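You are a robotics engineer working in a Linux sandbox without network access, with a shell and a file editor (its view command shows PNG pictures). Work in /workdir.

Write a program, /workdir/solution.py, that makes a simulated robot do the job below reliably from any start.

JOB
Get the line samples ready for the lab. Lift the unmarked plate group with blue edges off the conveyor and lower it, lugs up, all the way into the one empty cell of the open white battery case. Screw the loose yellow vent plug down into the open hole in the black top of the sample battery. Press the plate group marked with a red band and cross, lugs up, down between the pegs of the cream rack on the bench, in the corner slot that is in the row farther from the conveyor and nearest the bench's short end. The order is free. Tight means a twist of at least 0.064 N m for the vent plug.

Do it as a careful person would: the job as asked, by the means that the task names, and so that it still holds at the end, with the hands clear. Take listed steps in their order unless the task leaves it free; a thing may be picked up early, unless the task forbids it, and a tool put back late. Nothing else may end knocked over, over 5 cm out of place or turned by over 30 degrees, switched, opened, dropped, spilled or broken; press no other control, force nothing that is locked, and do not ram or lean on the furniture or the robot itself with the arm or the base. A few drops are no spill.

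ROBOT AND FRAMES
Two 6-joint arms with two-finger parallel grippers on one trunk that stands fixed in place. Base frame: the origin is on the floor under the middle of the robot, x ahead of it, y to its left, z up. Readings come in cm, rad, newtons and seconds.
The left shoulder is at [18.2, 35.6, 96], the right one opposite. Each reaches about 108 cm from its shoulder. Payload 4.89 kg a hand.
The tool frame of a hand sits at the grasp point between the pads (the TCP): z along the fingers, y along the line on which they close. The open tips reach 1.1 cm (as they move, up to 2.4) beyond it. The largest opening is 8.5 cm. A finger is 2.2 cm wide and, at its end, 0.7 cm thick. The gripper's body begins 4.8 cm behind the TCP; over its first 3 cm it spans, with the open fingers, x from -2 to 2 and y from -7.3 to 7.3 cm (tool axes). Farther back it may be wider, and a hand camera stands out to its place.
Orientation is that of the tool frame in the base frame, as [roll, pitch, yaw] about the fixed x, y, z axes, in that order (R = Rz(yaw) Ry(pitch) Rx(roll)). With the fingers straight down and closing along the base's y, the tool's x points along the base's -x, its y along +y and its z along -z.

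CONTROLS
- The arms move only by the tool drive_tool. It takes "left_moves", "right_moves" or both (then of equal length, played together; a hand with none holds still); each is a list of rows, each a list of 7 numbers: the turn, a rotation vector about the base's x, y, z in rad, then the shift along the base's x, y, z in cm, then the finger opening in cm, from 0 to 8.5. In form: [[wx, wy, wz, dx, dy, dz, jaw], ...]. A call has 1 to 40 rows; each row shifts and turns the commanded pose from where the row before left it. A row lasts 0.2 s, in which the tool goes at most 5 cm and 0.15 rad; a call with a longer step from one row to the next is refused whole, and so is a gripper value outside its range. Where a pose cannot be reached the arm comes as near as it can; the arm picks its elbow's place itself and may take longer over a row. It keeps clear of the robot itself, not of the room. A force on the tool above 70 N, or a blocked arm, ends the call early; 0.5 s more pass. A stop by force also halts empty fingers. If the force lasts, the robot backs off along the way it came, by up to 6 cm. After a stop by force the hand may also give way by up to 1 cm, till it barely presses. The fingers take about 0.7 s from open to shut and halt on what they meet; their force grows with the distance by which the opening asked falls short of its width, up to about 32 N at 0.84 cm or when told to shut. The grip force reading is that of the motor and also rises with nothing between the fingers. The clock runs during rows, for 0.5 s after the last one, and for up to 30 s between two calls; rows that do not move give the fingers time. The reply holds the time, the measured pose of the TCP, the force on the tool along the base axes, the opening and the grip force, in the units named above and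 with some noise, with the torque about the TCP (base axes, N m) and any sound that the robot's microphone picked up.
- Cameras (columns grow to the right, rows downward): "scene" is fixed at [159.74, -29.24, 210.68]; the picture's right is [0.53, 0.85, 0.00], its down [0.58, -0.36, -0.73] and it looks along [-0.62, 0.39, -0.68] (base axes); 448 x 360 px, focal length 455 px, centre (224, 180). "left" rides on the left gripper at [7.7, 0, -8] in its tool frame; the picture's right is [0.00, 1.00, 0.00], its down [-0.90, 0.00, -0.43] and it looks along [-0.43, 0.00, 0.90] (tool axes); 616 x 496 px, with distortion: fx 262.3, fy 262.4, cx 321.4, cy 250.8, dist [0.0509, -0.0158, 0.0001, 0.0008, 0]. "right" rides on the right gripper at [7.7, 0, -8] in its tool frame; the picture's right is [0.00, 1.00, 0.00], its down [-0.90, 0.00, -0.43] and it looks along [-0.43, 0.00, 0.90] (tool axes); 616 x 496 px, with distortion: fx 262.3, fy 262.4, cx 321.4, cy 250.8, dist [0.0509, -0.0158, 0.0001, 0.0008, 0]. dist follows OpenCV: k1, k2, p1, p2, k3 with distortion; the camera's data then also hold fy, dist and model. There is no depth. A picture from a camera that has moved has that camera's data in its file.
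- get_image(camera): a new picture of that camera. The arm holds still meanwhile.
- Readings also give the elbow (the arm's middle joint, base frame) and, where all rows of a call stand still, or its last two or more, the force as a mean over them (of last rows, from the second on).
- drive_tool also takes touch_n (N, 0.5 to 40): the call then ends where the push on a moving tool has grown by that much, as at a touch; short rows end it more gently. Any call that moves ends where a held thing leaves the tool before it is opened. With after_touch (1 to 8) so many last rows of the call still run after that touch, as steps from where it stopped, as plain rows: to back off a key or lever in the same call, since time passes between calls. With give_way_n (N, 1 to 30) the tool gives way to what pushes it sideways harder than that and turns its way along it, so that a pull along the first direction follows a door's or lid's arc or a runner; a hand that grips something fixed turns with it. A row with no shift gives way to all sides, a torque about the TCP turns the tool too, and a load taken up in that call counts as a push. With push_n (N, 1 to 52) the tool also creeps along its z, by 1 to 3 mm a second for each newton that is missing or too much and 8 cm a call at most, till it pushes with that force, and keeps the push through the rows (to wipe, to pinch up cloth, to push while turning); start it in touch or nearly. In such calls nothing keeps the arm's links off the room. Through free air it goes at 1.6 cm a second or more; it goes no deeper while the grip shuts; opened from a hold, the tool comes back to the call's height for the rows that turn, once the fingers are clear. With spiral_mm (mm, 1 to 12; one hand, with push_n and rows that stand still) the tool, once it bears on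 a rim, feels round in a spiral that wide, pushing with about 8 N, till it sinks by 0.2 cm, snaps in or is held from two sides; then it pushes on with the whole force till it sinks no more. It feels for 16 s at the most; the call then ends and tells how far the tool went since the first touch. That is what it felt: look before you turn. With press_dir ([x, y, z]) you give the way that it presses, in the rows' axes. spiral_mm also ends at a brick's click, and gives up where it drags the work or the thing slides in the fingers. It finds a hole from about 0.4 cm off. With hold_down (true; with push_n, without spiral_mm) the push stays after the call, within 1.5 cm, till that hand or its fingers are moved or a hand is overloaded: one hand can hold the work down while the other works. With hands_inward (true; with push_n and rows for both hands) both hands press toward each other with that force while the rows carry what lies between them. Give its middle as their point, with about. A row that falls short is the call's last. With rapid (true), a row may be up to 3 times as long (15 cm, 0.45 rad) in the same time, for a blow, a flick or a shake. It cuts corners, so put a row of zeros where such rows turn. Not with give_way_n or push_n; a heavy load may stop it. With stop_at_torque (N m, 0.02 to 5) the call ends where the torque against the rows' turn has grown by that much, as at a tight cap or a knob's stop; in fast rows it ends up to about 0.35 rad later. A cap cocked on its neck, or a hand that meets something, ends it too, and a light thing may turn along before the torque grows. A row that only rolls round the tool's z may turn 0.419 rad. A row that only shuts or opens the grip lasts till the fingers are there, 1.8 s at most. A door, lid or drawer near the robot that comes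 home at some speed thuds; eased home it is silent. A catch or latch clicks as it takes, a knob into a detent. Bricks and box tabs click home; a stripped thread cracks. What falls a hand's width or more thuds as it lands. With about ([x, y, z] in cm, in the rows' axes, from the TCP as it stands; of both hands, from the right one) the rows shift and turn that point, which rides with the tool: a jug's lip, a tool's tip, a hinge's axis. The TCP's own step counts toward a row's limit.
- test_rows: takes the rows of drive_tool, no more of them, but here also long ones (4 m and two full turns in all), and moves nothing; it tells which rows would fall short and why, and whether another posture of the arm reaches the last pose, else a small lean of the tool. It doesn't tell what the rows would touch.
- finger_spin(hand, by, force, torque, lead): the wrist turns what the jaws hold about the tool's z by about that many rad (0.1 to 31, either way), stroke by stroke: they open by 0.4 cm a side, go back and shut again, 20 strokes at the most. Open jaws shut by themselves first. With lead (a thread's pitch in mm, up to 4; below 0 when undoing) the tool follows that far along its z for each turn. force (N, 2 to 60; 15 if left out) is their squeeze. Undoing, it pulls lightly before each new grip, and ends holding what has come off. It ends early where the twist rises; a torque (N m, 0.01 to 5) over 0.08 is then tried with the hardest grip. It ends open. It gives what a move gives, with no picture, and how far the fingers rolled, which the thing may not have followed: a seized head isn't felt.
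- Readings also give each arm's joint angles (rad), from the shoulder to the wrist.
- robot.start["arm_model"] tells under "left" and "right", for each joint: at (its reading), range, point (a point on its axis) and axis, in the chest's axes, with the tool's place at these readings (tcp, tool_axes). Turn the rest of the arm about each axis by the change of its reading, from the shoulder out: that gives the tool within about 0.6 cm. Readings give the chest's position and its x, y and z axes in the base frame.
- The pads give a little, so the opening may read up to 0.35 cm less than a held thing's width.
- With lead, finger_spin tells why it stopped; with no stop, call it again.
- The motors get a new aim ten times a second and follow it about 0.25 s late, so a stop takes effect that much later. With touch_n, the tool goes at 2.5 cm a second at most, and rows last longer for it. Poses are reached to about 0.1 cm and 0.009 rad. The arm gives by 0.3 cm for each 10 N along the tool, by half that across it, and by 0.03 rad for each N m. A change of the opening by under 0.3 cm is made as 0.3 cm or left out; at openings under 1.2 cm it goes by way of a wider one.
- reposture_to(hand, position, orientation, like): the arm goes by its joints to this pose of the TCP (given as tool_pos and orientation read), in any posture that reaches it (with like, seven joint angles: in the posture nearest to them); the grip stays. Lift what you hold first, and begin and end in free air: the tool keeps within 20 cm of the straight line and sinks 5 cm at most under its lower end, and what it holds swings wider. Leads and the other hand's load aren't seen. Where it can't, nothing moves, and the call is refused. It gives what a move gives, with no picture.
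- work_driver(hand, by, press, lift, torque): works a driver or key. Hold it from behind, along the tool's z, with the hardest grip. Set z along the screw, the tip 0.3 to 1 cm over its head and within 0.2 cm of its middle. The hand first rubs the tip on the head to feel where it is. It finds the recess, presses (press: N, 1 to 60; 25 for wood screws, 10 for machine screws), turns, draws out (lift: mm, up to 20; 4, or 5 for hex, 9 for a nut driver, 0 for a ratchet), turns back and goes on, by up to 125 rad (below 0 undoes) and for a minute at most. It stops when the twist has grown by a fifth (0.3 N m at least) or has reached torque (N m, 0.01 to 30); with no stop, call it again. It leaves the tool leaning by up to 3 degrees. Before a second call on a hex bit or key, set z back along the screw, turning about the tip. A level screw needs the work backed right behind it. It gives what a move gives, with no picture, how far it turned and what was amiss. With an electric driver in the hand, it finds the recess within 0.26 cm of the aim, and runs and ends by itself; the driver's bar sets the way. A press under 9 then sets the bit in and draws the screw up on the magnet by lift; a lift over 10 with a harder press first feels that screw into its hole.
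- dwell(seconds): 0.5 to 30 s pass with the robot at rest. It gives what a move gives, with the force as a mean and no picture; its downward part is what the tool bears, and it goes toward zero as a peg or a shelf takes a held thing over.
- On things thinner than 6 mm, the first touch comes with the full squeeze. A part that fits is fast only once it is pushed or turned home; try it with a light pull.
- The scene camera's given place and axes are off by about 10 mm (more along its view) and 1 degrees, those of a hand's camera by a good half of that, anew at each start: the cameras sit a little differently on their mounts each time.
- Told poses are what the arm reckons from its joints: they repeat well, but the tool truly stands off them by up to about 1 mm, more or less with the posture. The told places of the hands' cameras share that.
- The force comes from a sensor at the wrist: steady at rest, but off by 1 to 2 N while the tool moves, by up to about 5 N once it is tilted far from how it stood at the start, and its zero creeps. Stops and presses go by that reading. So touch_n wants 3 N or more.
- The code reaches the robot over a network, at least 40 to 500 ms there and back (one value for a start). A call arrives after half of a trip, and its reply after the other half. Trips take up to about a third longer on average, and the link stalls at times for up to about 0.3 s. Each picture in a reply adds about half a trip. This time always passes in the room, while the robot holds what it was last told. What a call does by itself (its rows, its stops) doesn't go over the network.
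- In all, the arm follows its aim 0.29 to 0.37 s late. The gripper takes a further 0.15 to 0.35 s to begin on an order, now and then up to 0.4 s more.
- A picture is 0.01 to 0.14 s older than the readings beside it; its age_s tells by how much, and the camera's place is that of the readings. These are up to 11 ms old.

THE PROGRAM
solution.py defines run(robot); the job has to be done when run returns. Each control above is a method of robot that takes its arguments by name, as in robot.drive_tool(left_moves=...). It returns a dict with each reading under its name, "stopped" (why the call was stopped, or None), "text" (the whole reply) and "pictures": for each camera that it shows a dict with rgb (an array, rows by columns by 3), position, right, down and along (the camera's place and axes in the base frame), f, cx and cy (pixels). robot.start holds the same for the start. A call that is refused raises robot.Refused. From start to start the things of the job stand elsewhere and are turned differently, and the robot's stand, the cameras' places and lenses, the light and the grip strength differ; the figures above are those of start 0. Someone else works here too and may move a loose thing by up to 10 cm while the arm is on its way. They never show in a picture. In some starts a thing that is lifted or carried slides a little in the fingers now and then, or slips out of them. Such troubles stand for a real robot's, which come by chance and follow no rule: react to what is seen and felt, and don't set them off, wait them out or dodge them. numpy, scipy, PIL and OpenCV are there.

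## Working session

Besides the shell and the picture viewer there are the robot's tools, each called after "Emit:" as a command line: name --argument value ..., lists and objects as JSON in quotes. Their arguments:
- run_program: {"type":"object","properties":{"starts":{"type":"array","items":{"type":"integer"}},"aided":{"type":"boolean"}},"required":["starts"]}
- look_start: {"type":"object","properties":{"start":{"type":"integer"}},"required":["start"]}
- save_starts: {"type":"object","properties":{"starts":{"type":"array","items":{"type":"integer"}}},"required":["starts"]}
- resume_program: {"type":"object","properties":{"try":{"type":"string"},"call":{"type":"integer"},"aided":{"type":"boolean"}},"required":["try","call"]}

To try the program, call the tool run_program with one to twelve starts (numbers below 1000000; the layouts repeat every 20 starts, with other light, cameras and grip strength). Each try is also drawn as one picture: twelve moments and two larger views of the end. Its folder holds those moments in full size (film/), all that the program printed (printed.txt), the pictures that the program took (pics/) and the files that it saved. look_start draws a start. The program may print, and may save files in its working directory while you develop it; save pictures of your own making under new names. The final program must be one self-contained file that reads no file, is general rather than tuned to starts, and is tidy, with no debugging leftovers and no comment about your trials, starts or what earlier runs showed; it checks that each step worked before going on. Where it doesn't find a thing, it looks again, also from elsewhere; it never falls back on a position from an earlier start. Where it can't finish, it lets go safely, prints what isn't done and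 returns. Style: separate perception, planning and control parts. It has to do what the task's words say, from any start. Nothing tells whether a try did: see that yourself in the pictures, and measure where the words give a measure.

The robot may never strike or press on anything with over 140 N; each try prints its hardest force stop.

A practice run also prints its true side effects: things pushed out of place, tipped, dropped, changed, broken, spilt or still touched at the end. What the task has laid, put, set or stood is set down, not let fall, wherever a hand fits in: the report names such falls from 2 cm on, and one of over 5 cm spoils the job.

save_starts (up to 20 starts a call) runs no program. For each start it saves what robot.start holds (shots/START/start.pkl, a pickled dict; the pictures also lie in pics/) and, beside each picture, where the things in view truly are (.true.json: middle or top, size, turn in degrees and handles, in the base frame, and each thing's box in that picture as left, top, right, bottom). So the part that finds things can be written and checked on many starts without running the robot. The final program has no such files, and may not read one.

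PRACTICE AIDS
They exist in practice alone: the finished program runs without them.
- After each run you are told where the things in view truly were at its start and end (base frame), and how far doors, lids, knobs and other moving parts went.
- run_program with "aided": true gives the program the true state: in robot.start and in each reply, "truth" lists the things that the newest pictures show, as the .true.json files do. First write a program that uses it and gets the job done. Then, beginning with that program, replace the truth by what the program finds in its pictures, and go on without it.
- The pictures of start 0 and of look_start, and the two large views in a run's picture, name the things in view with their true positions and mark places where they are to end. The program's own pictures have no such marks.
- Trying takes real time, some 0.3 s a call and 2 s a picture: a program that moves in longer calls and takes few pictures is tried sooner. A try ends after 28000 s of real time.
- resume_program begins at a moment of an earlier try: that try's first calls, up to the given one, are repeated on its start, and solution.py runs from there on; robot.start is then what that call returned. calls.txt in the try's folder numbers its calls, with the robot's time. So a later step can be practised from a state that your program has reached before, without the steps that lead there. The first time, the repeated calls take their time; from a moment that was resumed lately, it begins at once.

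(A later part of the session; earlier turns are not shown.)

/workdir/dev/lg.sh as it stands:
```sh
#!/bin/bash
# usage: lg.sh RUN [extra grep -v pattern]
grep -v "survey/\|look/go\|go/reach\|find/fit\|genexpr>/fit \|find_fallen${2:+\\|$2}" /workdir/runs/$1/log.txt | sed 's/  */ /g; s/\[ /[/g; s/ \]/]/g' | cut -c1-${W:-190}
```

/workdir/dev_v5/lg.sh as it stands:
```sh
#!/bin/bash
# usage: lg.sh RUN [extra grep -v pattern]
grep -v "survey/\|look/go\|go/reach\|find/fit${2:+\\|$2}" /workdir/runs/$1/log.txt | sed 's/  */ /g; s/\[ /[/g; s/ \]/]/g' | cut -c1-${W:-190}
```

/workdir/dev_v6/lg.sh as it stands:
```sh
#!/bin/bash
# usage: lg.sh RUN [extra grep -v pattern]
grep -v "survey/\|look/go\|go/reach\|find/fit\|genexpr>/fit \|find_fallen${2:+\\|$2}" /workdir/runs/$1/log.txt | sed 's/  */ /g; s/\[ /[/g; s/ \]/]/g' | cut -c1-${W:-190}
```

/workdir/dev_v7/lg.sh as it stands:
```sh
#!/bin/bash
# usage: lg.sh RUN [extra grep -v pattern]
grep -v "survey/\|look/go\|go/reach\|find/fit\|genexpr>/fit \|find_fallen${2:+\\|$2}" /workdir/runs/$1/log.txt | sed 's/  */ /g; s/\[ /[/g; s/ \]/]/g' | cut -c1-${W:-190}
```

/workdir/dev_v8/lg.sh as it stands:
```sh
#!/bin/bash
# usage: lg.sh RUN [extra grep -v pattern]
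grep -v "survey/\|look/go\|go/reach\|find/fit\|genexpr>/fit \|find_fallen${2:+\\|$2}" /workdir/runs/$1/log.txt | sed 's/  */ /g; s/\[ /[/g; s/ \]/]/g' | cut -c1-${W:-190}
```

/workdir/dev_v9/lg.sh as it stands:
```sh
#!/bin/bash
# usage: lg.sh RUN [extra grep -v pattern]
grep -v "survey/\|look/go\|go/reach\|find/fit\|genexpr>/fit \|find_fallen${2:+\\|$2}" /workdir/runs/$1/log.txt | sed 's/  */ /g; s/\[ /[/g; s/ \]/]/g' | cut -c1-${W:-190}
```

```bash
cd /workdir; W=230 dev/lg.sh 046_start172 | grep -n "" | sed -n '30,54p'; grep -n "70 N\|passed its" -B6 -A6 runs/046_start179/log.txt | sed 's/  */ /g' | cut -c1-260; cat runs/046_start179/calls.txt | sed -n '198,225p' | cut -c1-200
```

```text
30:#67 168 r let_go/let_go/grip [87.94 -49.73 110.6] -40/14.9 F [0.6 0.9 0.7] T [-0.09 0.11 -0.03] g 3.67 0.0 
31:#68 169 r let_go/back_off/move [87.92 -49.81 114.52] -41/14.9 F [0.8 1. 0.4] T [-0.11 0.13 -0.04] g 3.67 0.2 
32: fit refit/fit [18, 19] [81.45 -40.19 90.] 135.2 pitch -0.0 moved [0. 0. 0.] 0.56/0.51/358 
33:#74 181 r feel_top/meets/shift [87.46 -49.76 111.72] -5/15.1 F [0.1 1.2 1.4] T [-0.14 0.12 -0.03] g 0.0 30.6 {'touch_n': 4} TOUCH
34:#75 182 r feel_top/meets/shift [87.44 -49.76 111.72] -5/15.1 F [0.5 1.2 1.3] T [-0.14 0.12 -0.03] g 0.0 30.7 {'touch_n': 4} TOUCH
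35:#76 183 r feel_plug/feel_top/shift [87.46 -49.75 114.12] -5/15.1 F [0.4 1.2 0.1] T [-0.16 0.07 -0.03] g 0.0 33.5 
36:PRINT The vent plug is down to within 0.09 cm and has taken a twist of 0.44 N m.
37: fit refit/fit [20, 21] [101.43 -5.79 90.] 45.0 pitch -0.0 moved [0.02 0.06 0.] 0.54/0.28/292 
38: fit refit/fit [22, 23] [46.28 -6.14 90.] 44.9 pitch -0.0 moved [0.08 -0.02 0.] 0.69/0.59/272 
39: fit confirm/fit [24] [46.27 -6.22 90.] 44.8 pitch -0.0 moved [-0.07 -0.05 0.] 0.64/0.62/136 
40:#88 204 r take/meets/shift [46.54 -5.88 101.01] 45/20.1 F [0.3 1.4 -0.3] T [-0.2 0.04 -0.02] g 7.04 0.0 {'touch_n': 6} 
41:#89 206 r work/take/grip [46.56 -5.91 101.06] 45/20.2 F [2.1 2.7 -0.7] T [0.24 -0.52 -0.05] g 3.91 39.7 
42:#90 208 r work/lift/move [46.45 -5.9 104.91] 45/20.1 F [0.1 1.1 -13.3] T [-0.1 -0.05 -0.02] g 3.91 39.6 
43: fit measure_hold/fit_held [25] [86.98 -4.7 99.56] 44.7 pitch 8.4 moved [0.63 -0.17 0.13] 0.25/0.23/156 
44: fit measure_hold/fit_held [25] [86.53 -4.42 98.04] 44.7 pitch 7.9 moved [0.59 0.35 -0.41] 0.20/0.17/204 
45: fit measure_hold/fit_held [25] [86.69 -4.33 97.62] 44.7 pitch 7.3 moved [0.68 0.3 0.18] 0.21/0.19/203 
46: fit measure_hold/fit_held [25] [86.69 -4.42 96.02] 44.7 pitch 8.4 moved [0.7 0.24 -0.4] 0.23/0.00/244 
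47: fit measure_hold/fit_held [25] [85.54 -5.95 95.11] 44.8 pitch -3.5 moved [-1.28 -0.04 -0.34] 0.34/0.21/222 
48: fit measure_hold/fit_held [25] [92.56 1.47 102.41] 45.1 pitch -43.0 moved [1.17 0.27 -1.] 0.03/0.00/30 
49: fit measure_hold/fit_held [25] [90.87 -0.61 100.95] 45.0 pitch -34.0 moved [1.02 -0.01 -0.45] 0.01/0.00/28 
50: fit measure_hold/fit_held [25] [87.8 -3.86 99.81] 44.8 pitch -5.2 moved [-0.85 -0.15 0.09] 0.24/0.00/179 
51: fit measure_hold/fit_held [25] [83.85 -7.53 100.2] 44.7 pitch 20.3 moved [-0.96 0.02 -0.06] 0.26/0.17/116 
52: fit measure_hold/fit_held [25] [83.61 -7.69 100.28] 44.6 pitch 24.6 moved [1.44 0.08 -0.04] 0.25/0.19/111 
53: fit measure_hold/fit_held [25] [83.4 -7.95 100.11] 44.6 pitch 29.4 moved [3.91 0.04 -0.47] 0.23/0.09/105 
54: fit measure_hold/fit_held [26, 27, 28] [84.73 -6.37 99.22] 44.8 pitch 1.5 moved [-2.07 0.23 -0.4] 0.24/0.00/661 
381-#227 466 r go/reach/move [ 81.56 -31.88 125.23] 32/15.1 F [-0.1 1. -0.2] T [-0.12 0.01 -0.05] g 8.47 0.0 
382- fit refit/fit [79, 80] [ 83.83 -31.03 107.78] 0.0 pitch -0.0 moved [ 0.83 -0.1 -0.95] 0.83/0.83/26 
383-#229 469 r go/reach/move [ 83.8 -30.94 116.53] 98/10.0 F [-0.4 -0.2 -0.1] T [ 0.03 -0.06 -0.01] g 4.66 0.0 
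384- fit confirm/fit [81] [ 83.83 -31.03 107.51] 0.0 pitch -0.0 moved [ 0. 0. -0.28] 0.00/0.00/0 
385-#231 473 r take/meets/shift [ 83.9 -30.99 110.49] 98/10.0 F [-0.4 0.3 0.3] T [-0.05 -0.08 -0.01] g 4.66 0.0 {'touch_n': 6} 
386-#232 475 r bring/take/grip [ 83.87 -31. 110.51] 98/10.0 F [-2.1 -0.1 0.6] T [-0.02 -0.04 -0.12] g 2.66 44.2 
387:#233 477 r bring/lift/move [ 83.91 -31. 111.52] 98/10.1 F [ 1.6 -0.4 2.1] T [0.02 0.02 0.01] g 0.0 34.1 stopped in row 4 (right hand): the force on the tool passed its limit at 70 N (the reading stops so far: 1, the hardest at 70 N
388:PRINT Trying to screw the vent plug into the sample battery: the right hand stopped in row 4 (right hand): the force on the tool passed its limit at 70 N (the readings are from after the stop); the commanded pose is now the measured one.
389:#234 478 r recover/grip [ 83.75 -30.9 111.5 ] 98/10.2 F [-0.5 0.3 3.6] T [-0.05 0.04 -0.01] g 0.0 33.8 stops so far: 1, the hardest at 70 N
390:#235 480 r let_go/let_go/grip [ 83.75 -30.92 111.18] 98/10.2 F [-0.1 -0.1 -0.2] T [ 0.04 -0.03 -0.01] g 3.66 0.2 stops so far: 1, the hardest at 70 N
391:#236 482 r recover/move [ 83.61 -30.96 118.07] 98/10.3 F [-0.1 0. -0.1] T [ 0.02 -0.01 -0.03] g 3.66 0.1 stops so far: 1, the hardest at 70 N
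392:#237 486 r go/reach/move [ 82.36 -31.08 118.6 ] 8/9.9 F [-0.2 1.1 0.5] T [-0.16 -0.02 -0.02] g 3.66 0.0 stops so far: 1, the hardest at 70 N
393:#239 488 r go/reach/move [ 82.8 -32.19 118.57] 58/9.9 F [-0.4 0.8 -0.4] T [-0.1 -0.06 -0.05] g 3.66 0.2 stops so far: 1, the hardest at 70 N
394:#241 492 r go/reach/move [ 82.56 -29.76 118.41] -42/10.2 F [-0.3 0.3 0.3] T [-0.06 -0.07 0.02] g 3.66 0.0 stops so far: 1, the hardest at 70 N
395:#243 498 r go/reach/move [ 81.17 -28.75 118.14] 138/-5.1 F [-0.6 0.6 -0.1] T [-0.09 -0.11 0.01] g 3.66 0.1 stops so far: 1, the hardest at 70 N
396:#245 500 r go/reach/move [ 78.49 -30.08 118.08] 138/-5.2 F [-0.3 0.3 0.1] T [-0.05 -0.07 -0.01] g 3.66 0.0 stops so far: 1, the hardest at 70 N
397:#246 508 r go/reach/move [ 81.94 -33.47 118.41] -121/-4.9 F [-0.3 0.6 0.1] T [-0.1 -0.03 -0.03] g 3.66 0.0 stops so far: 1, the hardest at 70 N
398- fit find_fallen/find_fallen_plug [82, 83, 84, 85, 86] [ 83.84 -31. 107.58] 0.0 pitch -0.0 moved [ 0.22 0. -2.02] 0.61/0.61/115 
399- fit find_fallen/find_fallen_plug [82, 83, 84, 85, 86] [ 83.12 -31.09 108.4 ] 0.0 pitch 57.3 moved [ 2. -0.12 0.3 ] 0.46/0.47/87 
400- fit find_fallen/find_fallen_plug [82, 83, 84, 85, 86] [ 83.19 -31.19 108.35] 45.0 pitch 57.3 moved [2.05 0.13 0.31] 0.51/0.52/84 
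401- fit find_fallen/find_fallen_plug [82, 83, 84, 85, 86] [ 83.57 -31.7 108.4 ] 63.4 pitch 57.3 moved [ 2. -0.34 0.12] 0.47/0.48/85 
402- fit find_fallen/find_fallen_plug [82, 83, 84, 85, 86] [ 83.98 -31.7 108.55] 90.0 pitch 57.3 moved [ 1.85 -0.38 0.04] 0.35/0.35/91 
403- fit find_fallen/find_fallen_plug [82, 83, 84, 85, 86] [ 84.26 -31.57 108.45] 116.6 pitch 57.3 moved [ 1.95 -0.27 -0.07] 0.40/0.40/91 
--
425- fit find_fallen/find_fallen_plug [82, 83, 84, 85, 86] [ 74.87 -21. 107.5 ] 0.0 pitch -0.0 moved [-0.34 0.9 -2.1 ] 0.57/0.58/96 
426- fit find_fallen/find_fallen_plug [82, 83, 84, 85, 86] [ 74.5 -20.81 108.35] 0.0 pitch 57.3 moved [ 2.05 1.05 -0.29] 0.34/0.35/94 
427- fit find_fallen/find_fallen_plug [82, 83, 84, 85, 86] [ 74.26 -20.97 108.2 ] 45.0 pitch 57.3 moved [ 2.2 1.33 -0.24] 0.36/0.36/73 
428- fit find_fallen/find_fallen_plug [82, 83, 84, 85, 86] [ 74.89 -22.16 108.45] 90.0 pitch 57.3 moved [1.95 0.34 0.52] 0.40/0.41/95 
429- fit find_fallen/find_fallen_plug [82, 83, 84, 85, 86] [ 75.46 -21.64 108.2 ] 116.6 pitch 57.3 moved [ 2.2 -0.58 0.77] 0.46/0.47/94 
430- fit find_fallen/find_fallen_plug [82, 83, 84, 85, 86] [ 76.07 -21.32 108.6 ] 138.4 pitch 57.3 moved [ 1.8 -0.99 -0.01] 0.33/0.34/93 
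431:#248 515 r go/reach/move [ 81.98 -28.52 118.55] -30/14.9 F [-0.5 1.2 -0.1] T [-0.19 -0.08 0. ] g 3.66 0.1 stops so far: 1, the hardest at 70 N
432:#249 516 r go/reach/move [ 82.88 -27.11 122.5 ] -30/14.9 F [-0.3 0.9 0. ] T [-0.14 -0.05 -0.01] g 3.66 0.0 stops so far: 1, the hardest at 70 N
433:#251 519 r go/reach/move [ 83.2 -29. 122.67] 50/15.0 F [-0.1 0.6 -0.1] T [-0.07 -0.01 -0.03] g 3.66 0.1 stops so far: 1, the hardest at 70 N
434- fit refit/fit [87, 88] [ 84.06 -27.85 90. ] 131.8 pitch -0.0 moved [-0. -0.04 0. ] 0.55/0.49/373 
435:#253 522 r go/reach/move [ 45.05 -20.03 137.88] 10/0.1 F [-0.7 0.3 0.3] T [-0.03 -0.09 -0.01] g 8.51 0.1 stops so far: 1, the hardest at 70 N
436:#255 526 r go/reach/move [ 42.97 -7.97 132.09] 85/-15.0 F [-0.9 0.1 0.3] T [-0.02 -0.15 0.05] g 8.51 0.1 stops so far: 1, the hardest at 70 N
437:#257 527 r go/reach/move [ 61.04 -6.06 127.96] 55/0.1 F [-0.8 0.3 -0.3] T [-0.04 -0.13 0.02] g 8.51 0.0 stops so far: 1, the hardest at 70 N
438:#259 530 r go/reach/move [ 74.94 -30. 130.08] 10/15.0 F [ 0. 1. -0.2] T [-0.16 -0.02 -0.05] g 8.51 0.0 stops so far: 1, the hardest at 70 N
439:#261 532 r go/reach/move [ 65.08 -36.02 131.91] -50/9.7 F [-0.4 0.5 0.2] T [-0.08 -0.07 0.01] g 8.51 0.0 stops so far: 1, the hardest at 70 N
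440:#263 535 r go/reach/move [ 46.96 -16.04 129.05] -105/-9.6 F [0. 0.1 0.5] T [-0.03 0. -0.04] g 8.51 0.2 stops so far: 1, the hardest at 70 N
441- fit <genexpr>/fit [89, 90, 91, 92, 93, 94] [101. -37.75 90. ] 0.0 pitch -0.0 moved [0. 0. 0.] 0.00/0.00/0 
442- fit <genexpr>/fit [89, 90, 91, 92, 93, 94] [ 91.5 -26.25 90. ] 0.0 pitch -0.0 moved [0. 0. 0.] 0.00/0.00/0 
443- fit <genexpr>/fit [89, 90, 91, 92, 93, 94] [ 94.5 -32.25 90. ] 0.0 pitch -0.0 moved [0. 0. 0.] 0.00/0.00/0 
444- fit find_fallen/find_fallen_plug [89, 90, 91, 92, 93, 94] [ 74.75 -20.85 107.54] 0.0 pitch -0.0 moved [ 0.75 0.15 -2.06] 0.52/0.53/144 
445- fit find_fallen/find_fallen_plug [89, 90, 91, 92, 93, 94] [ 73.56 -20.56 108.55] 0.0 pitch 57.3 moved [1.85 0.51 0.24] 0.42/0.44/144 
446- fit find_fallen/find_fallen_plug [89, 90, 91, 92, 93, 94] [ 73.47 -20.93 108.6 ] 45.0 pitch 57.3 moved [1.8 0.45 0.21] 0.43/0.44/144 
447- fit find_fallen/find_fallen_plug [89, 90, 91, 92, 93, 94] [ 74.01 -21.98 108.55] 63.4 pitch 57.3 moved [ 1.85 -0.5 -0.04] 0.36/0.36/144 
448- fit find_fallen/find_fallen_plug [89, 90, 91, 92, 93, 94] [ 74.51 -21.94 108.55] 90.0 pitch 57.3 moved [ 1.85 -0.52 -0.08] 0.30/0.31/135 
449- fit find_fallen/find_fallen_plug [89, 90, 91, 92, 93, 94] [ 74.93 -21.24 108.3 ] 116.6 pitch 57.3 moved [ 2.1 -0.69 -0.02] 0.46/0.47/134 
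450- fit find_fallen/find_fallen_plug [89, 90, 91, 92, 93, 94] [ 74.85 -21.09 108.5 ] 138.4 pitch 57.3 moved [ 1.9 -0.34 0.07] 0.43/0.44/144 
451:#265 544 r go/reach/move [ 45.78 -22.84 138. ] -10/-0.3 F [-0.5 0.4 -0.2] T [-0.06 -0.07 -0.01] g 8.51 0.0 stops so far: 1, the hardest at 70 N
452:#267 547 r go/reach/move [ 43.97 -10.89 131.93] 65/-15.0 F [-0.8 -0.3 -0.4] T [ 0.02 -0.15 0.03] g 8.51 0.1 stops so far: 1, the hardest at 70 N
453:#269 549 r go/reach/move [ 61.92 -8.88 128.01] 35/0.0 F [-0.1 0.4 0.1] T [-0.05 -0.02 0.01] g 8.51 0.0 stops so far: 1, the hardest at 70 N
454:#271 552 r go/reach/move [ 75.93 -32.9 129.97] -10/14.9 F [-0.2 1. 0.2] T [-0.18 -0.01 -0.05] g 8.51 0.2 stops so far: 1, the hardest at 70 N
455:#273 554 r go/reach/move [ 65.9 -38.93 131.98] -70/10.3 F [-0.2 0.3 -0.3] T [-0.08 -0.04 0.01] g 8.51 0.0 stops so far: 1, the hardest at 70 N
456:#275 557 r go/reach/move [ 47.9 -18.73 129.05] -125/-10.2 F [-0.2 0.4 -0.3] T [-0.03 -0.03 -0.03] g 8.51 0.1 stops so far: 1, the hardest at 70 N
457- fit <genexpr>/fit [95, 96, 97, 98, 99, 100] [ 98.5 -37. 90. ] 0.0 pitch -0.0 moved [0. 0. 0.] 0.00/0.00/0 
458- fit <genexpr>/fit [95, 96, 97, 98, 99, 100] [ 94.25 -31.75 90. ] 0.0 pitch -0.0 moved [0. 0. 0.] 0.00/0.00/0 
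459- fit <genexpr>/fit [95, 96, 97, 98, 99, 100] [ 90. -25. 90.] 0.0 pitch -0.0 moved [0. 0. 0.] 0.00/0.00/0 
460- fit find_fallen/find_fallen_plug [95, 96, 97, 98, 99, 100] [ 77.67 -24.35 107.43] 0.0 pitch -0.0 moved [ 1.58 0.15 -2.17] 0.54/0.55/134 
461- fit find_fallen/find_fallen_plug [95, 96, 97, 98, 99, 100] [ 76.57 -23.97 108.55] 0.0 pitch 57.3 moved [1.85 0.74 1.16] 0.47/0.48/135 
462- fit find_fallen/find_fallen_plug [95, 96, 97, 98, 99, 100] [ 76.5 -24.15 108.55] 45.0 pitch 57.3 moved [1.85 0.77 1.08] 0.48/0.50/137 
--
482- fit find_fallen/find_fallen_plug [95, 96, 97, 98, 99, 100] [ 85.65 -34.37 108.55] 0.0 pitch 57.3 moved [ 1.15 -0.73 1.27] 0.56/0.57/82 
483- fit find_fallen/find_fallen_plug [95, 96, 97, 98, 99, 100] [ 85.55 -34.33 108.65] 45.0 pitch 57.3 moved [ 1.05 -0.31 1.05] 0.56/0.57/81 
484- fit find_fallen/find_fallen_plug [95, 96, 97, 98, 99, 100] [ 85.58 -34.91 108.75] 63.4 pitch 57.3 moved [ 0.95 -0.95 0.27] 0.51/0.52/80 
485- fit find_fallen/find_fallen_plug [95, 96, 97, 98, 99, 100] [ 86.81 -34.88 108.6 ] 90.0 pitch 57.3 moved [ 1.1 -0.98 -1.36] 0.59/0.60/84 
486- fit find_fallen/find_fallen_plug [95, 96, 97, 98, 99, 100] [ 86.82 -34.86 108.6 ] 116.6 pitch 57.3 moved [ 1.1 -0.55 -1.23] 0.60/0.60/84 
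487- fit find_fallen/find_fallen_plug [95, 96, 97, 98, 99, 100] [ 86.85 -34.87 108.6 ] 138.4 pitch 57.3 moved [ 1.1 -0.1 -1.29] 0.59/0.60/84 
488:#277 569 r go/reach/move [ 48.27 -24.77 138.03] -5/0.2 F [-0.6 0.4 -0.5] T [-0.06 -0.1 -0.03] g 8.51 0.0 stops so far: 1, the hardest at 70 N
489:#279 572 r go/reach/move [ 46.29 -12.62 132. ] 70/-15.2 F [-0.9 -0.3 0. ] T [ 0.02 -0.14 0.03] g 8.51 0.0 stops so far: 1, the hardest at 70 N
490:#281 574 r go/reach/move [ 64.28 -10.74 128.03] 40/-0.1 F [-0.9 0.3 0. ] T [-0.05 -0.15 -0.03] g 8.51 0.0 stops so far: 1, the hardest at 70 N
491:#283 576 r go/reach/move [ 78.27 -34.68 129.98] -5/15.0 F [-0.5 1.4 0. ] T [-0.23 -0.08 -0.07] g 8.51 0.1 stops so far: 1, the hardest at 70 N
492:#285 579 r go/reach/move [ 68.32 -40.72 131.97] -65/10.3 F [-0.7 0.4 0.2] T [-0.09 -0.09 0.03] g 8.51 0.1 stops so far: 1, the hardest at 70 N
493:#287 582 r go/reach/move [ 50.32 -20.7 128.96] -120/-10.2 F [-0.2 0.9 -0.1] T [-0.09 -0.02 -0.02] g 8.51 0.1 stops so far: 1, the hardest at 70 N
494- fit <genexpr>/fit [101, 102, 103, 104, 105, 106] [ 97.25 -35.75 90. ] 0.0 pitch -0.0 moved [0. 0. 0.] 0.00/0.00/0 
495- fit <genexpr>/fit [101, 102, 103, 104, 105, 106] [ 92.75 -29.5 90. ] 0.0 pitch -0.0 moved [0. 0. 0.] 0.00/0.00/0 
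496- fit <genexpr>/fit [101, 102, 103, 104, 105, 106] [ 88.5 -23.75 90. ] 0.0 pitch -0.0 moved [0. 0. 0.] 0.00/0.00/0 
497- fit find_fallen/find_fallen_plug [101, 102, 103, 104, 105, 106] [ 77.77 -24.39 107.35] 0.0 pitch -0.0 moved [ 0.97 0.11 -2.25] 0.55/0.56/139 
498- fit find_fallen/find_fallen_plug [101, 102, 103, 104, 105, 106] [ 76.45 -24.02 108.75] 0.0 pitch 57.3 moved [1.65 0.53 0.39] 0.45/0.47/136 
499- fit find_fallen/find_fallen_plug [101, 102, 103, 104, 105, 106] [ 76.74 -24.69 108.25] 45.0 pitch 57.3 moved [ 2.15 -0.09 0.66] 0.41/0.42/139 
--
519- fit find_fallen/find_fallen_plug [101, 102, 103, 104, 105, 106] [ 86.29 -34.46 108.25] 0.0 pitch 57.3 moved [ 1.45 -0.69 1.95] 0.57/0.58/84 
520- fit find_fallen/find_fallen_plug [101, 102, 103, 104, 105, 106] [ 85.74 -34.56 108.4 ] 45.0 pitch 57.3 moved [ 1.3 -0.75 1.13] 0.53/0.55/86 
521- fit find_fallen/find_fallen_plug [101, 102, 103, 104, 105, 106] [ 85.67 -35.09 108.75] 63.4 pitch 57.3 moved [ 0.95 -1.17 0.07] 0.48/0.49/85 
522- fit find_fallen/find_fallen_plug [101, 102, 103, 104, 105, 106] [ 86.7 -34.88 108.6 ] 90.0 pitch 57.3 moved [ 1.1 -1.04 -1.18] 0.54/0.55/85 
523- fit find_fallen/find_fallen_plug [101, 102, 103, 104, 105, 106] [ 87.07 -34.9 108.3 ] 116.6 pitch 57.3 moved [ 1.4 -0.63 -1.47] 0.58/0.59/86 
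524- fit find_fallen/find_fallen_plug [101, 102, 103, 104, 105, 106] [ 87.02 -34.9 108.4 ] 138.4 pitch 57.3 moved [ 1.3 -0.12 -1.44] 0.58/0.60/85 
525:#289 593 r go/reach/move [ 48.38 -15.34 137.95] -0/0.1 F [-0.6 0.1 -0.2] T [-0.02 -0.1 -0.01] g 8.51 0.0 stops so far: 1, the hardest at 70 N
526:#291 596 r go/reach/move [ 46.23 -3.29 132.03] 75/-15.3 F [-0.8 -0.6 -0.3] T [ 0.08 -0.16 0.05] g 8.51 0.1 stops so far: 1, the hardest at 70 N
527:#293 601 r go/reach/move [ 78.27 -25.32 130.05] 0/15.3 F [-0.5 1. 0.1] T [-0.16 -0.07 -0.04] g 8.51 0.1 stops so far: 1, the hardest at 70 N
528:#295 604 r go/reach/move [ 68.2 -31.26 131.99] -60/10.1 F [-0.3 0.4 0. ] T [-0.05 -0.05 0.02] g 8.51 0.0 stops so far: 1, the hardest at 70 N
529:#297 606 r go/reach/move [ 50.34 -11.25 129.02] -115/-9.9 F [0.1 0.7 0.2] T [-0.1 0.01 -0.02] g 8.51 0.0 stops so far: 1, the hardest at 70 N
530- fit <genexpr>/fit [107, 108, 109, 110, 111] [ 94.25 -35.5 90. ] 0.0 pitch -0.0 moved [0. 0. 0.] 0.00/0.00/0 
531- fit <genexpr>/fit [107, 108, 109, 110, 111] [ 99.25 -40.75 90. ] 0.0 pitch -0.0 moved [0. 0. 0.] 0.00/0.00/0 
532- fit <genexpr>/fit [107, 108, 109, 110, 111] [ 90.25 -29.25 90. ] 0.0 pitch -0.0 moved [0. 0. 0.] 0.00/0.00/0 
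533- fit find_fallen/find_fallen_plug [107, 108, 109, 110, 111] [ 74.79 -20.77 107.61] 0.0 pitch -0.0 moved [ 0.79 0.22 -1.99] 0.52/0.52/119 
534- fit find_fallen/find_fallen_plug [107, 108, 109, 110, 111] [ 73.56 -20.83 108.45] 0.0 pitch 57.3 moved [1.95 0.12 0.38] 0.42/0.44/120 
535- fit find_fallen/find_fallen_plug [107, 108, 109, 110, 111] [ 73.46 -20.78 108.65] 45.0 pitch 57.3 moved [1.75 0.6 0.22] 0.41/0.43/120 
--
549- fit find_fallen/find_fallen_plug [107, 108, 109, 110, 111] [ 83.2 -31.07 108.55] 45.0 pitch 57.3 moved [ 1.85 -0.72 1.42] 0.52/0.53/64 
550- fit find_fallen/find_fallen_plug [107, 108, 109, 110, 111] [ 81.75 -30.82 110.75] 63.4 pitch 57.3 moved [-0.35 0.09 -0.24] 0.42/0.41/65 
551- fit find_fallen/find_fallen_plug [107, 108, 109, 110, 111] [ 83.57 -31.35 108.95] 90.0 pitch 57.3 moved [ 1.45 -0.83 -0.94] 0.60/0.61/64 
552- fit find_fallen/find_fallen_plug [107, 108, 109, 110, 111] [ 83.77 -31.38 108.8 ] 116.6 pitch 57.3 moved [ 1.6 -0.4 -1.06] 0.58/0.60/64 
553- fit find_fallen/find_fallen_plug [107, 108, 109, 110, 111] [ 84.53 -31.34 108.6 ] 138.4 pitch 57.3 moved [ 1.8 0.18 -1.66] 0.56/0.56/66 
554-PRINT Trying to screw the vent plug into the sample battery: the loose vent plug was not found.
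555:#299 614 r recover/grip [ 50.38 -11.27 129. ] -115/-10.0 F [-0.2 0. 0.2] T [-0.02 -0.01 -0.02] g 8.51 0.0 stops so far: 1, the hardest at 70 N
556:#300 616 r let_go/let_go/grip [ 50.38 -11.27 129. ] -115/-10.0 F [-0.2 0.3 0. ] T [-0.06 -0.01 -0.02] g 3.66 0.0 stops so far: 1, the hardest at 70 N
557:#301 620 r go/reach/move [ 82.86 -27.27 122.61] -30/15.1 F [-0.5 0.8 0.5] T [-0.14 -0.06 0. ] g 3.66 0.0 stops so far: 1, the hardest at 70 N
558:#303 623 r go/reach/move [ 83.25 -28.81 122.65] 50/14.7 F [ 0.3 1. -0.1] T [-0.13 0.04 -0.01] g 3.66 0.1 stops so far: 1, the hardest at 70 N
559- fit refit/fit [112, 113] [ 84.06 -27.85 90. ] 131.7 pitch -0.0 moved [0. 0. 0.] 0.54/0.38/372 
560:#305 626 r go/reach/move [ 45.98 -17.08 137.94] 5/0.4 F [-0.6 0.1 0.5] T [-0.01 -0.09 0. ] g 8.47 0.0 stops so far: 1, the hardest at 70 N
561:#307 629 r go/reach/move [ 43.86 -5.09 132.07] 80/-15.4 F [-1.2 -0.4 0.2] T [ 0.02 -0.21 0.08] g 8.47 0.1 stops so far: 1, the hardest at 70 N
562:#309 631 r go/reach/move [ 61.9 -3.13 127.91] 50/0.0 F [-0.6 -0.2 0.4] T [ 0. -0.11 0. ] g 8.47 0.0 stops so far: 1, the hardest at 70 N
563:#311 634 r go/reach/move [ 75.89 -27.18 130.07] 5/15.0 F [0. 0.9 0. ] T [-0.16 0.01 -0.04] g 8.47 0.1 stops so far: 1, the hardest at 70 N
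564:#313 636 r go/reach/move [ 65.89 -33.1 131.98] -55/10.3 F [-0.4 0.4 0.4] T [-0.07 -0.06 0.01] g 8.47 0.0 stops so far: 1, the hardest at 70 N
565:#315 639 r go/reach/move [ 47.91 -13.16 128.97] -110/-10.1 F [0. 0. 0.1] T [ 0.01 0.02 -0.01] g 8.47 0.1 stops so far: 1, the hardest at 70 N
566- fit <genexpr>/fit [114, 115, 116, 117, 118, 119] [100.5 -39.25 90. ] 0.0 pitch -0.0 moved [0. 0. 0.] 0.00/0.00/0 
567- fit <genexpr>/fit [114, 115, 116, 117, 118, 119] [ 93.75 -34.25 90. ] 0.0 pitch -0.0 moved [0. 0. 0.] 0.00/0.00/0 
568- fit <genexpr>/fit [114, 115, 116, 117, 118, 119] [ 90.75 -28. 90. ] 0.0 pitch -0.0 moved [0. 0. 0.] 0.00/0.00/0 
569- fit find_fallen/find_fallen_plug [114, 115, 116, 117, 118, 119] [ 74.71 -20.81 107.61] 0.0 pitch -0.0 moved [ 0.71 0.19 -1.99] 0.51/0.52/144 
570- fit find_fallen/find_fallen_plug [114, 115, 116, 117, 118, 119] [ 73.54 -20.36 108.75] 0.0 pitch 57.3 moved [1.65 0.71 0.13] 0.43/0.44/144 
571- fit find_fallen/find_fallen_plug [114, 115, 116, 117, 118, 119] [ 73.47 -20.71 108.6 ] 45.0 pitch 57.3 moved [1.8 0.7 0.16] 0.43/0.45/144 
--
577- fit find_fallen/find_fallen_plug [114, 115, 116, 117, 118, 119] [ 79.7 -27.62 109.25] 0.0 pitch 57.3 moved [1.85 0.5 1.57] 0.46/0.44/74 
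578- fit find_fallen/find_fallen_plug [114, 115, 116, 117, 118, 119] [ 79.44 -27.92 108.85] 45.0 pitch 57.3 moved [ 2.25 -0.03 1.32] 0.49/0.51/77 
579- fit find_fallen/find_fallen_plug [114, 115, 116, 117, 118, 119] [ 79.08 -28.48 109.35] 63.4 pitch 57.3 moved [ 1.75 -0.4 0.48] 0.37/0.38/74 
580- fit find_fallen/find_fallen_plug [114, 115, 116, 117, 118, 119] [ 79.72 -28.09 110.45] 90.0 pitch 57.3 moved [ 0.65 -1.07 0.16] 0.42/0.42/72 
581- fit find_fallen/find_fallen_plug [114, 115, 116, 117, 118, 119] [ 80.62 -28.07 108.85] 116.6 pitch 57.3 moved [ 2.25 -1.4 -0.39] 0.53/0.54/79 
582- fit find_fallen/find_fallen_plug [114, 115, 116, 117, 118, 119] [ 80.88 -27.92 108.85] 138.4 pitch 57.3 moved [ 2.25 -0.85 -1.09] 0.48/0.50/77 
583:#317 649 r go/reach/move [ 45.04 -19.97 138. ] 10/-0.0 F [-0.3 0.1 0.2] T [-0.03 -0.05 0.01] g 8.47 0.2 stops so far: 1, the hardest at 70 N
584:#319 652 r go/reach/move [ 42.95 -7.93 131.89] 85/-15.0 F [-1. -0.1 -0.2] T [ 0.01 -0.18 0.06] g 8.47 0.0 stops so far: 1, the hardest at 70 N
585:#321 654 r go/reach/move [ 60.96 -6.02 128.06] 55/-0.1 F [-0.2 0. -0.2] T [-0.01 -0.04 0. ] g 8.47 0.0 stops so far: 1, the hardest at 70 N
586:#323 656 r go/reach/move [ 75.08 -30.11 130.03] 10/14.8 F [0.1 1. 0.1] T [-0.14 0.04 -0.04] g 8.47 0.1 stops so far: 1, the hardest at 70 N
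587:#325 659 r go/reach/move [ 64.97 -35.9 131.97] -50/10.5 F [-0.3 0.3 0.1] T [-0.06 -0.04 0.03] g 8.47 0.1 stops so far: 1, the hardest at 70 N
588:#327 661 r go/reach/move [ 46.91 -15.99 129.05] -105/-10.0 F [-0.6 0. 0.1] T [ 0.02 -0.08 0. ] g 8.47 0.0 stops so far: 1, the hardest at 70 N
589- fit <genexpr>/fit [120, 121, 122, 123, 124, 125] [101.25 -37.75 90. ] 0.0 pitch -0.0 moved [0. 0. 0.] 0.00/0.00/0 
590- fit <genexpr>/fit [120, 121, 122, 123, 124, 125] [ 91.5 -26.25 90. ] 0.0 pitch -0.0 moved [0. 0. 0.] 0.00/0.00/0 
591- fit <genexpr>/fit [120, 121, 122, 123, 124, 125] [ 94.75 -32.25 90. ] 0.0 pitch -0.0 moved [0. 0. 0.] 0.00/0.00/0 
592- fit find_fallen/find_fallen_plug [120, 121, 122, 123, 124, 125] [ 74.72 -20.85 107.58] 0.0 pitch -0.0 moved [ 1.42 0.15 -2.02] 0.53/0.54/144 
593- fit find_fallen/find_fallen_plug [120, 121, 122, 123, 124, 125] [ 73.45 -20.8 108.65] 0.0 pitch 57.3 moved [1.75 0.18 0.95] 0.43/0.44/144 
594- fit find_fallen/find_fallen_plug [120, 121, 122, 123, 124, 125] [ 73.83 -21.38 108.25] 45.0 pitch 57.3 moved [ 2.15 -0.65 1.03] 0.39/0.41/144 
--
600- fit find_fallen/find_fallen_plug [120, 121, 122, 123, 124, 125] [ 79.75 -27.68 108.35] 0.0 pitch 57.3 moved [ 1.35 -0.14 1.69] 0.53/0.54/86 
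601- fit find_fallen/find_fallen_plug [120, 121, 122, 123, 124, 125] [ 79.64 -27.8 108.45] 45.0 pitch 57.3 moved [ 1.25 -0.08 1.44] 0.50/0.52/85 
602- fit find_fallen/find_fallen_plug [120, 121, 122, 123, 124, 125] [ 79.43 -28.14 109.65] 63.4 pitch 57.3 moved [ 0.05 -0.6 0.72] 0.39/0.39/81 
603- fit find_fallen/find_fallen_plug [120, 121, 122, 123, 124, 125] [ 80.78 -28.03 108.55] 90.0 pitch 57.3 moved [ 1.15 -1.6 -1. ] 0.49/0.51/85 
604- fit find_fallen/find_fallen_plug [120, 121, 122, 123, 124, 125] [ 81.18 -28.01 108.2 ] 116.6 pitch 57.3 moved [ 1.5 -1.06 -1.55] 0.53/0.55/85 
605- fit find_fallen/find_fallen_plug [120, 121, 122, 123, 124, 125] [ 81.15 -27.98 108.3 ] 138.4 pitch 57.3 moved [ 1.4 -0.33 -1.55] 0.54/0.55/87 
606:#329 671 r go/reach/move [ 46.02 -22.82 137.98] -10/-0.4 F [-0.3 0.4 0.1] T [-0.06 -0.06 0.02] g 8.47 0.1 stops so far: 1, the hardest at 70 N
607:#331 674 r go/reach/move [ 43.87 -10.84 132.05] 65/-14.8 F [-1.2 -0.5 -0.1] T [ 0.05 -0.21 0.05] g 8.47 0.1 stops so far: 1, the hardest at 70 N
608:#333 676 r go/reach/move [ 61.91 -8.9 128. ] 35/-0.2 F [-0.6 -0.1 0.3] T [ 0.01 -0.11 0.02] g 8.47 0.1 stops so far: 1, the hardest at 70 N
609:#335 679 r go/reach/move [ 75.99 -32.87 130.02] -10/15.1 F [-0.4 1.4 0. ] T [-0.22 -0.08 -0.05] g 8.47 0.0 stops so far: 1, the hardest at 70 N
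610:#337 681 r go/reach/move [ 65.89 -38.9 131.96] -70/9.8 F [-0.9 0.2 0.3] T [-0.04 -0.15 0.01] g 8.47 0.1 stops so far: 1, the hardest at 70 N
611:#339 684 r go/reach/move [ 47.85 -18.82 128.99] -125/-9.7 F [0. 0.2 0.4] T [-0.03 -0.01 -0.02] g 8.47 0.0 stops so far: 1, the hardest at 70 N
612- fit <genexpr>/fit [126, 127, 128, 129, 130, 131] [ 98.25 -36.75 90. ] 0.0 pitch -0.0 moved [0. 0. 0.] 0.00/0.00/0 
613- fit <genexpr>/fit [126, 127, 128, 129, 130, 131] [ 94.25 -31.75 90. ] 0.0 pitch -0.0 moved [0. 0. 0.] 0.00/0.00/0 
614- fit <genexpr>/fit [126, 127, 128, 129, 130, 131] [ 90.25 -25. 90. ] 0.0 pitch -0.0 moved [0. 0. 0.] 0.00/0.00/0 
615- fit find_fallen/find_fallen_plug [126, 127, 128, 129, 130, 131] [ 77.75 -24.35 107.35] 0.0 pitch -0.0 moved [ 1.65 0.15 -2.25] 0.55/0.56/134 
616- fit find_fallen/find_fallen_plug [126, 127, 128, 129, 130, 131] [ 76.53 -23.91 108.65] 0.0 pitch 57.3 moved [1.75 0.86 1.06] 0.47/0.49/136 
617- fit find_fallen/find_fallen_plug [126, 127, 128, 129, 130, 131] [ 76.4 -24.15 108.7 ] 45.0 pitch 57.3 moved [1.7 0.77 0.98] 0.48/0.50/137 
--
629- fit find_fallen/find_fallen_plug [126, 127, 128, 129, 130, 131] [ 79.82 -27.89 109.3 ] 0.0 pitch -0.0 moved [ 0.23 0.11 -0.3 ] 0.49/0.47/96 
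630- fit find_fallen/find_fallen_plug [126, 127, 128, 129, 130, 131] [ 79.95 -27.32 108.2 ] 0.0 pitch 57.3 moved [2.2 1.15 0.69] 0.52/0.54/104 
631- fit find_fallen/find_fallen_plug [126, 127, 128, 129, 130, 131] [ 79.91 -27.96 108.95] 45.0 pitch 57.3 moved [1.45 0.12 1.09] 0.41/0.41/96 
632- fit find_fallen/find_fallen_plug [126, 127, 128, 129, 130, 131] [ 79.71 -28.54 108.95] 63.4 pitch 57.3 moved [ 1.45 -0.32 0.43] 0.37/0.38/96 
633- fit find_fallen/find_fallen_plug [126, 127, 128, 129, 130, 131] [ 80.96 -27.98 108.45] 116.6 pitch 57.3 moved [ 1.95 -1.18 -0.17] 0.48/0.50/104 
634- fit find_fallen/find_fallen_plug [126, 127, 128, 129, 130, 131] [ 81.31 -27.97 108.15] 138.4 pitch 57.3 moved [ 2.25 -0.73 -0.83] 0.48/0.50/103 
635:#341 695 r go/reach/move [ 48.28 -24.74 138.04] -5/-0.2 F [-0.7 0.2 -0.1] T [-0.04 -0.12 0. ] g 8.47 0.0 stops so far: 1, the hardest at 70 N
636:#343 698 r go/reach/move [ 46.26 -12.73 131.94] 70/-14.8 F [-1. -0.7 0.1] T [ 0.1 -0.19 0.04] g 8.47 0.0 stops so far: 1, the hardest at 70 N
637:#345 700 r go/reach/move [ 64.32 -10.68 127.99] 40/-0.4 F [-1.2 0.7 0.4] T [-0.13 -0.21 -0.01] g 8.47 0.1 stops so far: 1, the hardest at 70 N
638:#347 702 r go/reach/move [ 78.28 -34.65 130.1 ] -5/15.1 F [0.2 1.1 0.3] T [-0.16 0.04 -0.04] g 8.47 0.1 stops so far: 1, the hardest at 70 N
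639:#349 705 r go/reach/move [ 68.33 -40.73 131.95] -65/10.0 F [-0.7 0.2 0.2] T [-0.03 -0.14 0.02] g 8.47 0.1 stops so far: 1, the hardest at 70 N
640:#351 708 r go/reach/move [ 50.31 -20.68 129. ] -120/-9.8 F [-0.1 0.5 0.5] T [-0.09 -0.01 -0.01] g 8.47 0.0 stops so far: 1, the hardest at 70 N
641- fit <genexpr>/fit [132, 133, 134, 135, 136, 137] [ 97.25 -35.75 90. ] 0.0 pitch -0.0 moved [0. 0. 0.] 0.00/0.00/0 
642- fit <genexpr>/fit [132, 133, 134, 135, 136, 137] [ 93. -29.5 90. ] 0.0 pitch -0.0 moved [0. 0. 0.] 0.00/0.00/0 
643- fit <genexpr>/fit [132, 133, 134, 135, 136, 137] [ 88.5 -23.75 90. ] 0.0 pitch -0.0 moved [0. 0. 0.] 0.00/0.00/0 
644- fit find_fallen/find_fallen_plug [132, 133, 134, 135, 136, 137] [ 77.7 -24.27 107.61] 0.0 pitch -0.0 moved [ 0.9 0.23 -1.99] 0.54/0.55/139 
645- fit find_fallen/find_fallen_plug [132, 133, 134, 135, 136, 137] [ 76.42 -24.29 108.7 ] 0.0 pitch 57.3 moved [1.7 0.16 0.44] 0.46/0.48/137 
646- fit find_fallen/find_fallen_plug [132, 133, 134, 135, 136, 137] [ 76.76 -24.77 108.35] 45.0 pitch 57.3 moved [ 2.05 -0.25 0.62] 0.39/0.41/139 
--
667- fit find_fallen/find_fallen_plug [132, 133, 134, 135, 136, 137] [ 85.75 -34.52 108.4 ] 45.0 pitch 57.3 moved [ 1.3 -0.66 1.17] 0.54/0.56/85 
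668- fit find_fallen/find_fallen_plug [132, 133, 134, 135, 136, 137] [ 85.65 -35. 108.7 ] 63.4 pitch 57.3 moved [ 1. -1.07 0.26] 0.49/0.50/84 
669- fit find_fallen/find_fallen_plug [132, 133, 134, 135, 136, 137] [ 86.81 -34.88 108.55] 90.0 pitch 57.3 moved [ 1.15 -0.98 -1.36] 0.56/0.58/84 
670- fit find_fallen/find_fallen_plug [132, 133, 134, 135, 136, 137] [ 87.03 -34.87 108.4 ] 116.6 pitch 57.3 moved [ 1.3 -0.57 -1.44] 0.58/0.59/85 
671- fit find_fallen/find_fallen_plug [132, 133, 134, 135, 136, 137] [ 87.11 -34.88 108.35] 138.4 pitch 57.3 moved [ 1.35 -0.13 -1.5 ] 0.57/0.58/86 
672-PRINT Trying to screw the vent plug into the sample battery: the loose vent plug was not found.
673:#353 717 r recover/grip [ 50.3 -20.68 128.95] -120/-9.9 F [-0.1 0.4 0. ] T [-0.08 0.01 -0.03] g 8.47 0.1 stops so far: 1, the hardest at 70 N
674:#354 719 r let_go/let_go/grip [ 50.3 -20.69 128.95] -120/-9.9 F [-0.1 0.2 0.2] T [-0.06 0. -0.03] g 3.77 0.1 stops so far: 1, the hardest at 70 N
675:#355 723 r go/reach/move [ 38.05 -39.94 130.05] -0/0.1 F [-0.7 0.1 0. ] T [ 0. -0.08 0. ] g 3.77 0.0 stops so far: 1, the hardest at 70 N
676-PRINT Not done: screw the vent plug into the sample battery.
198 405.3 s drive_tool
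199 408.6 s drive_tool
200 408.6 s get_image
201 411.9 s drive_tool
202 412.0 s get_image
203 415.0 s drive_tool
204 415.1 s get_image
205 418.1 s drive_tool
206 418.2 s get_image
207 423.0 s drive_tool
208 423.1 s get_image
209 425.7 s drive_tool
210 425.8 s get_image
211 428.4 s drive_tool
212 428.5 s get_image
213 440.4 s drive_tool
214 440.5 s get_image
215 443.6 s drive_tool
216 443.6 s get_image
217 445.5 s drive_tool
218 445.5 s get_image
219 447.8 s drive_tool
220 447.9 s get_image
221 450.5 s drive_tool
222 450.5 s get_image
223 453.3 s drive_tool
224 453.4 s get_image
225 463.4 s drive_tool
```

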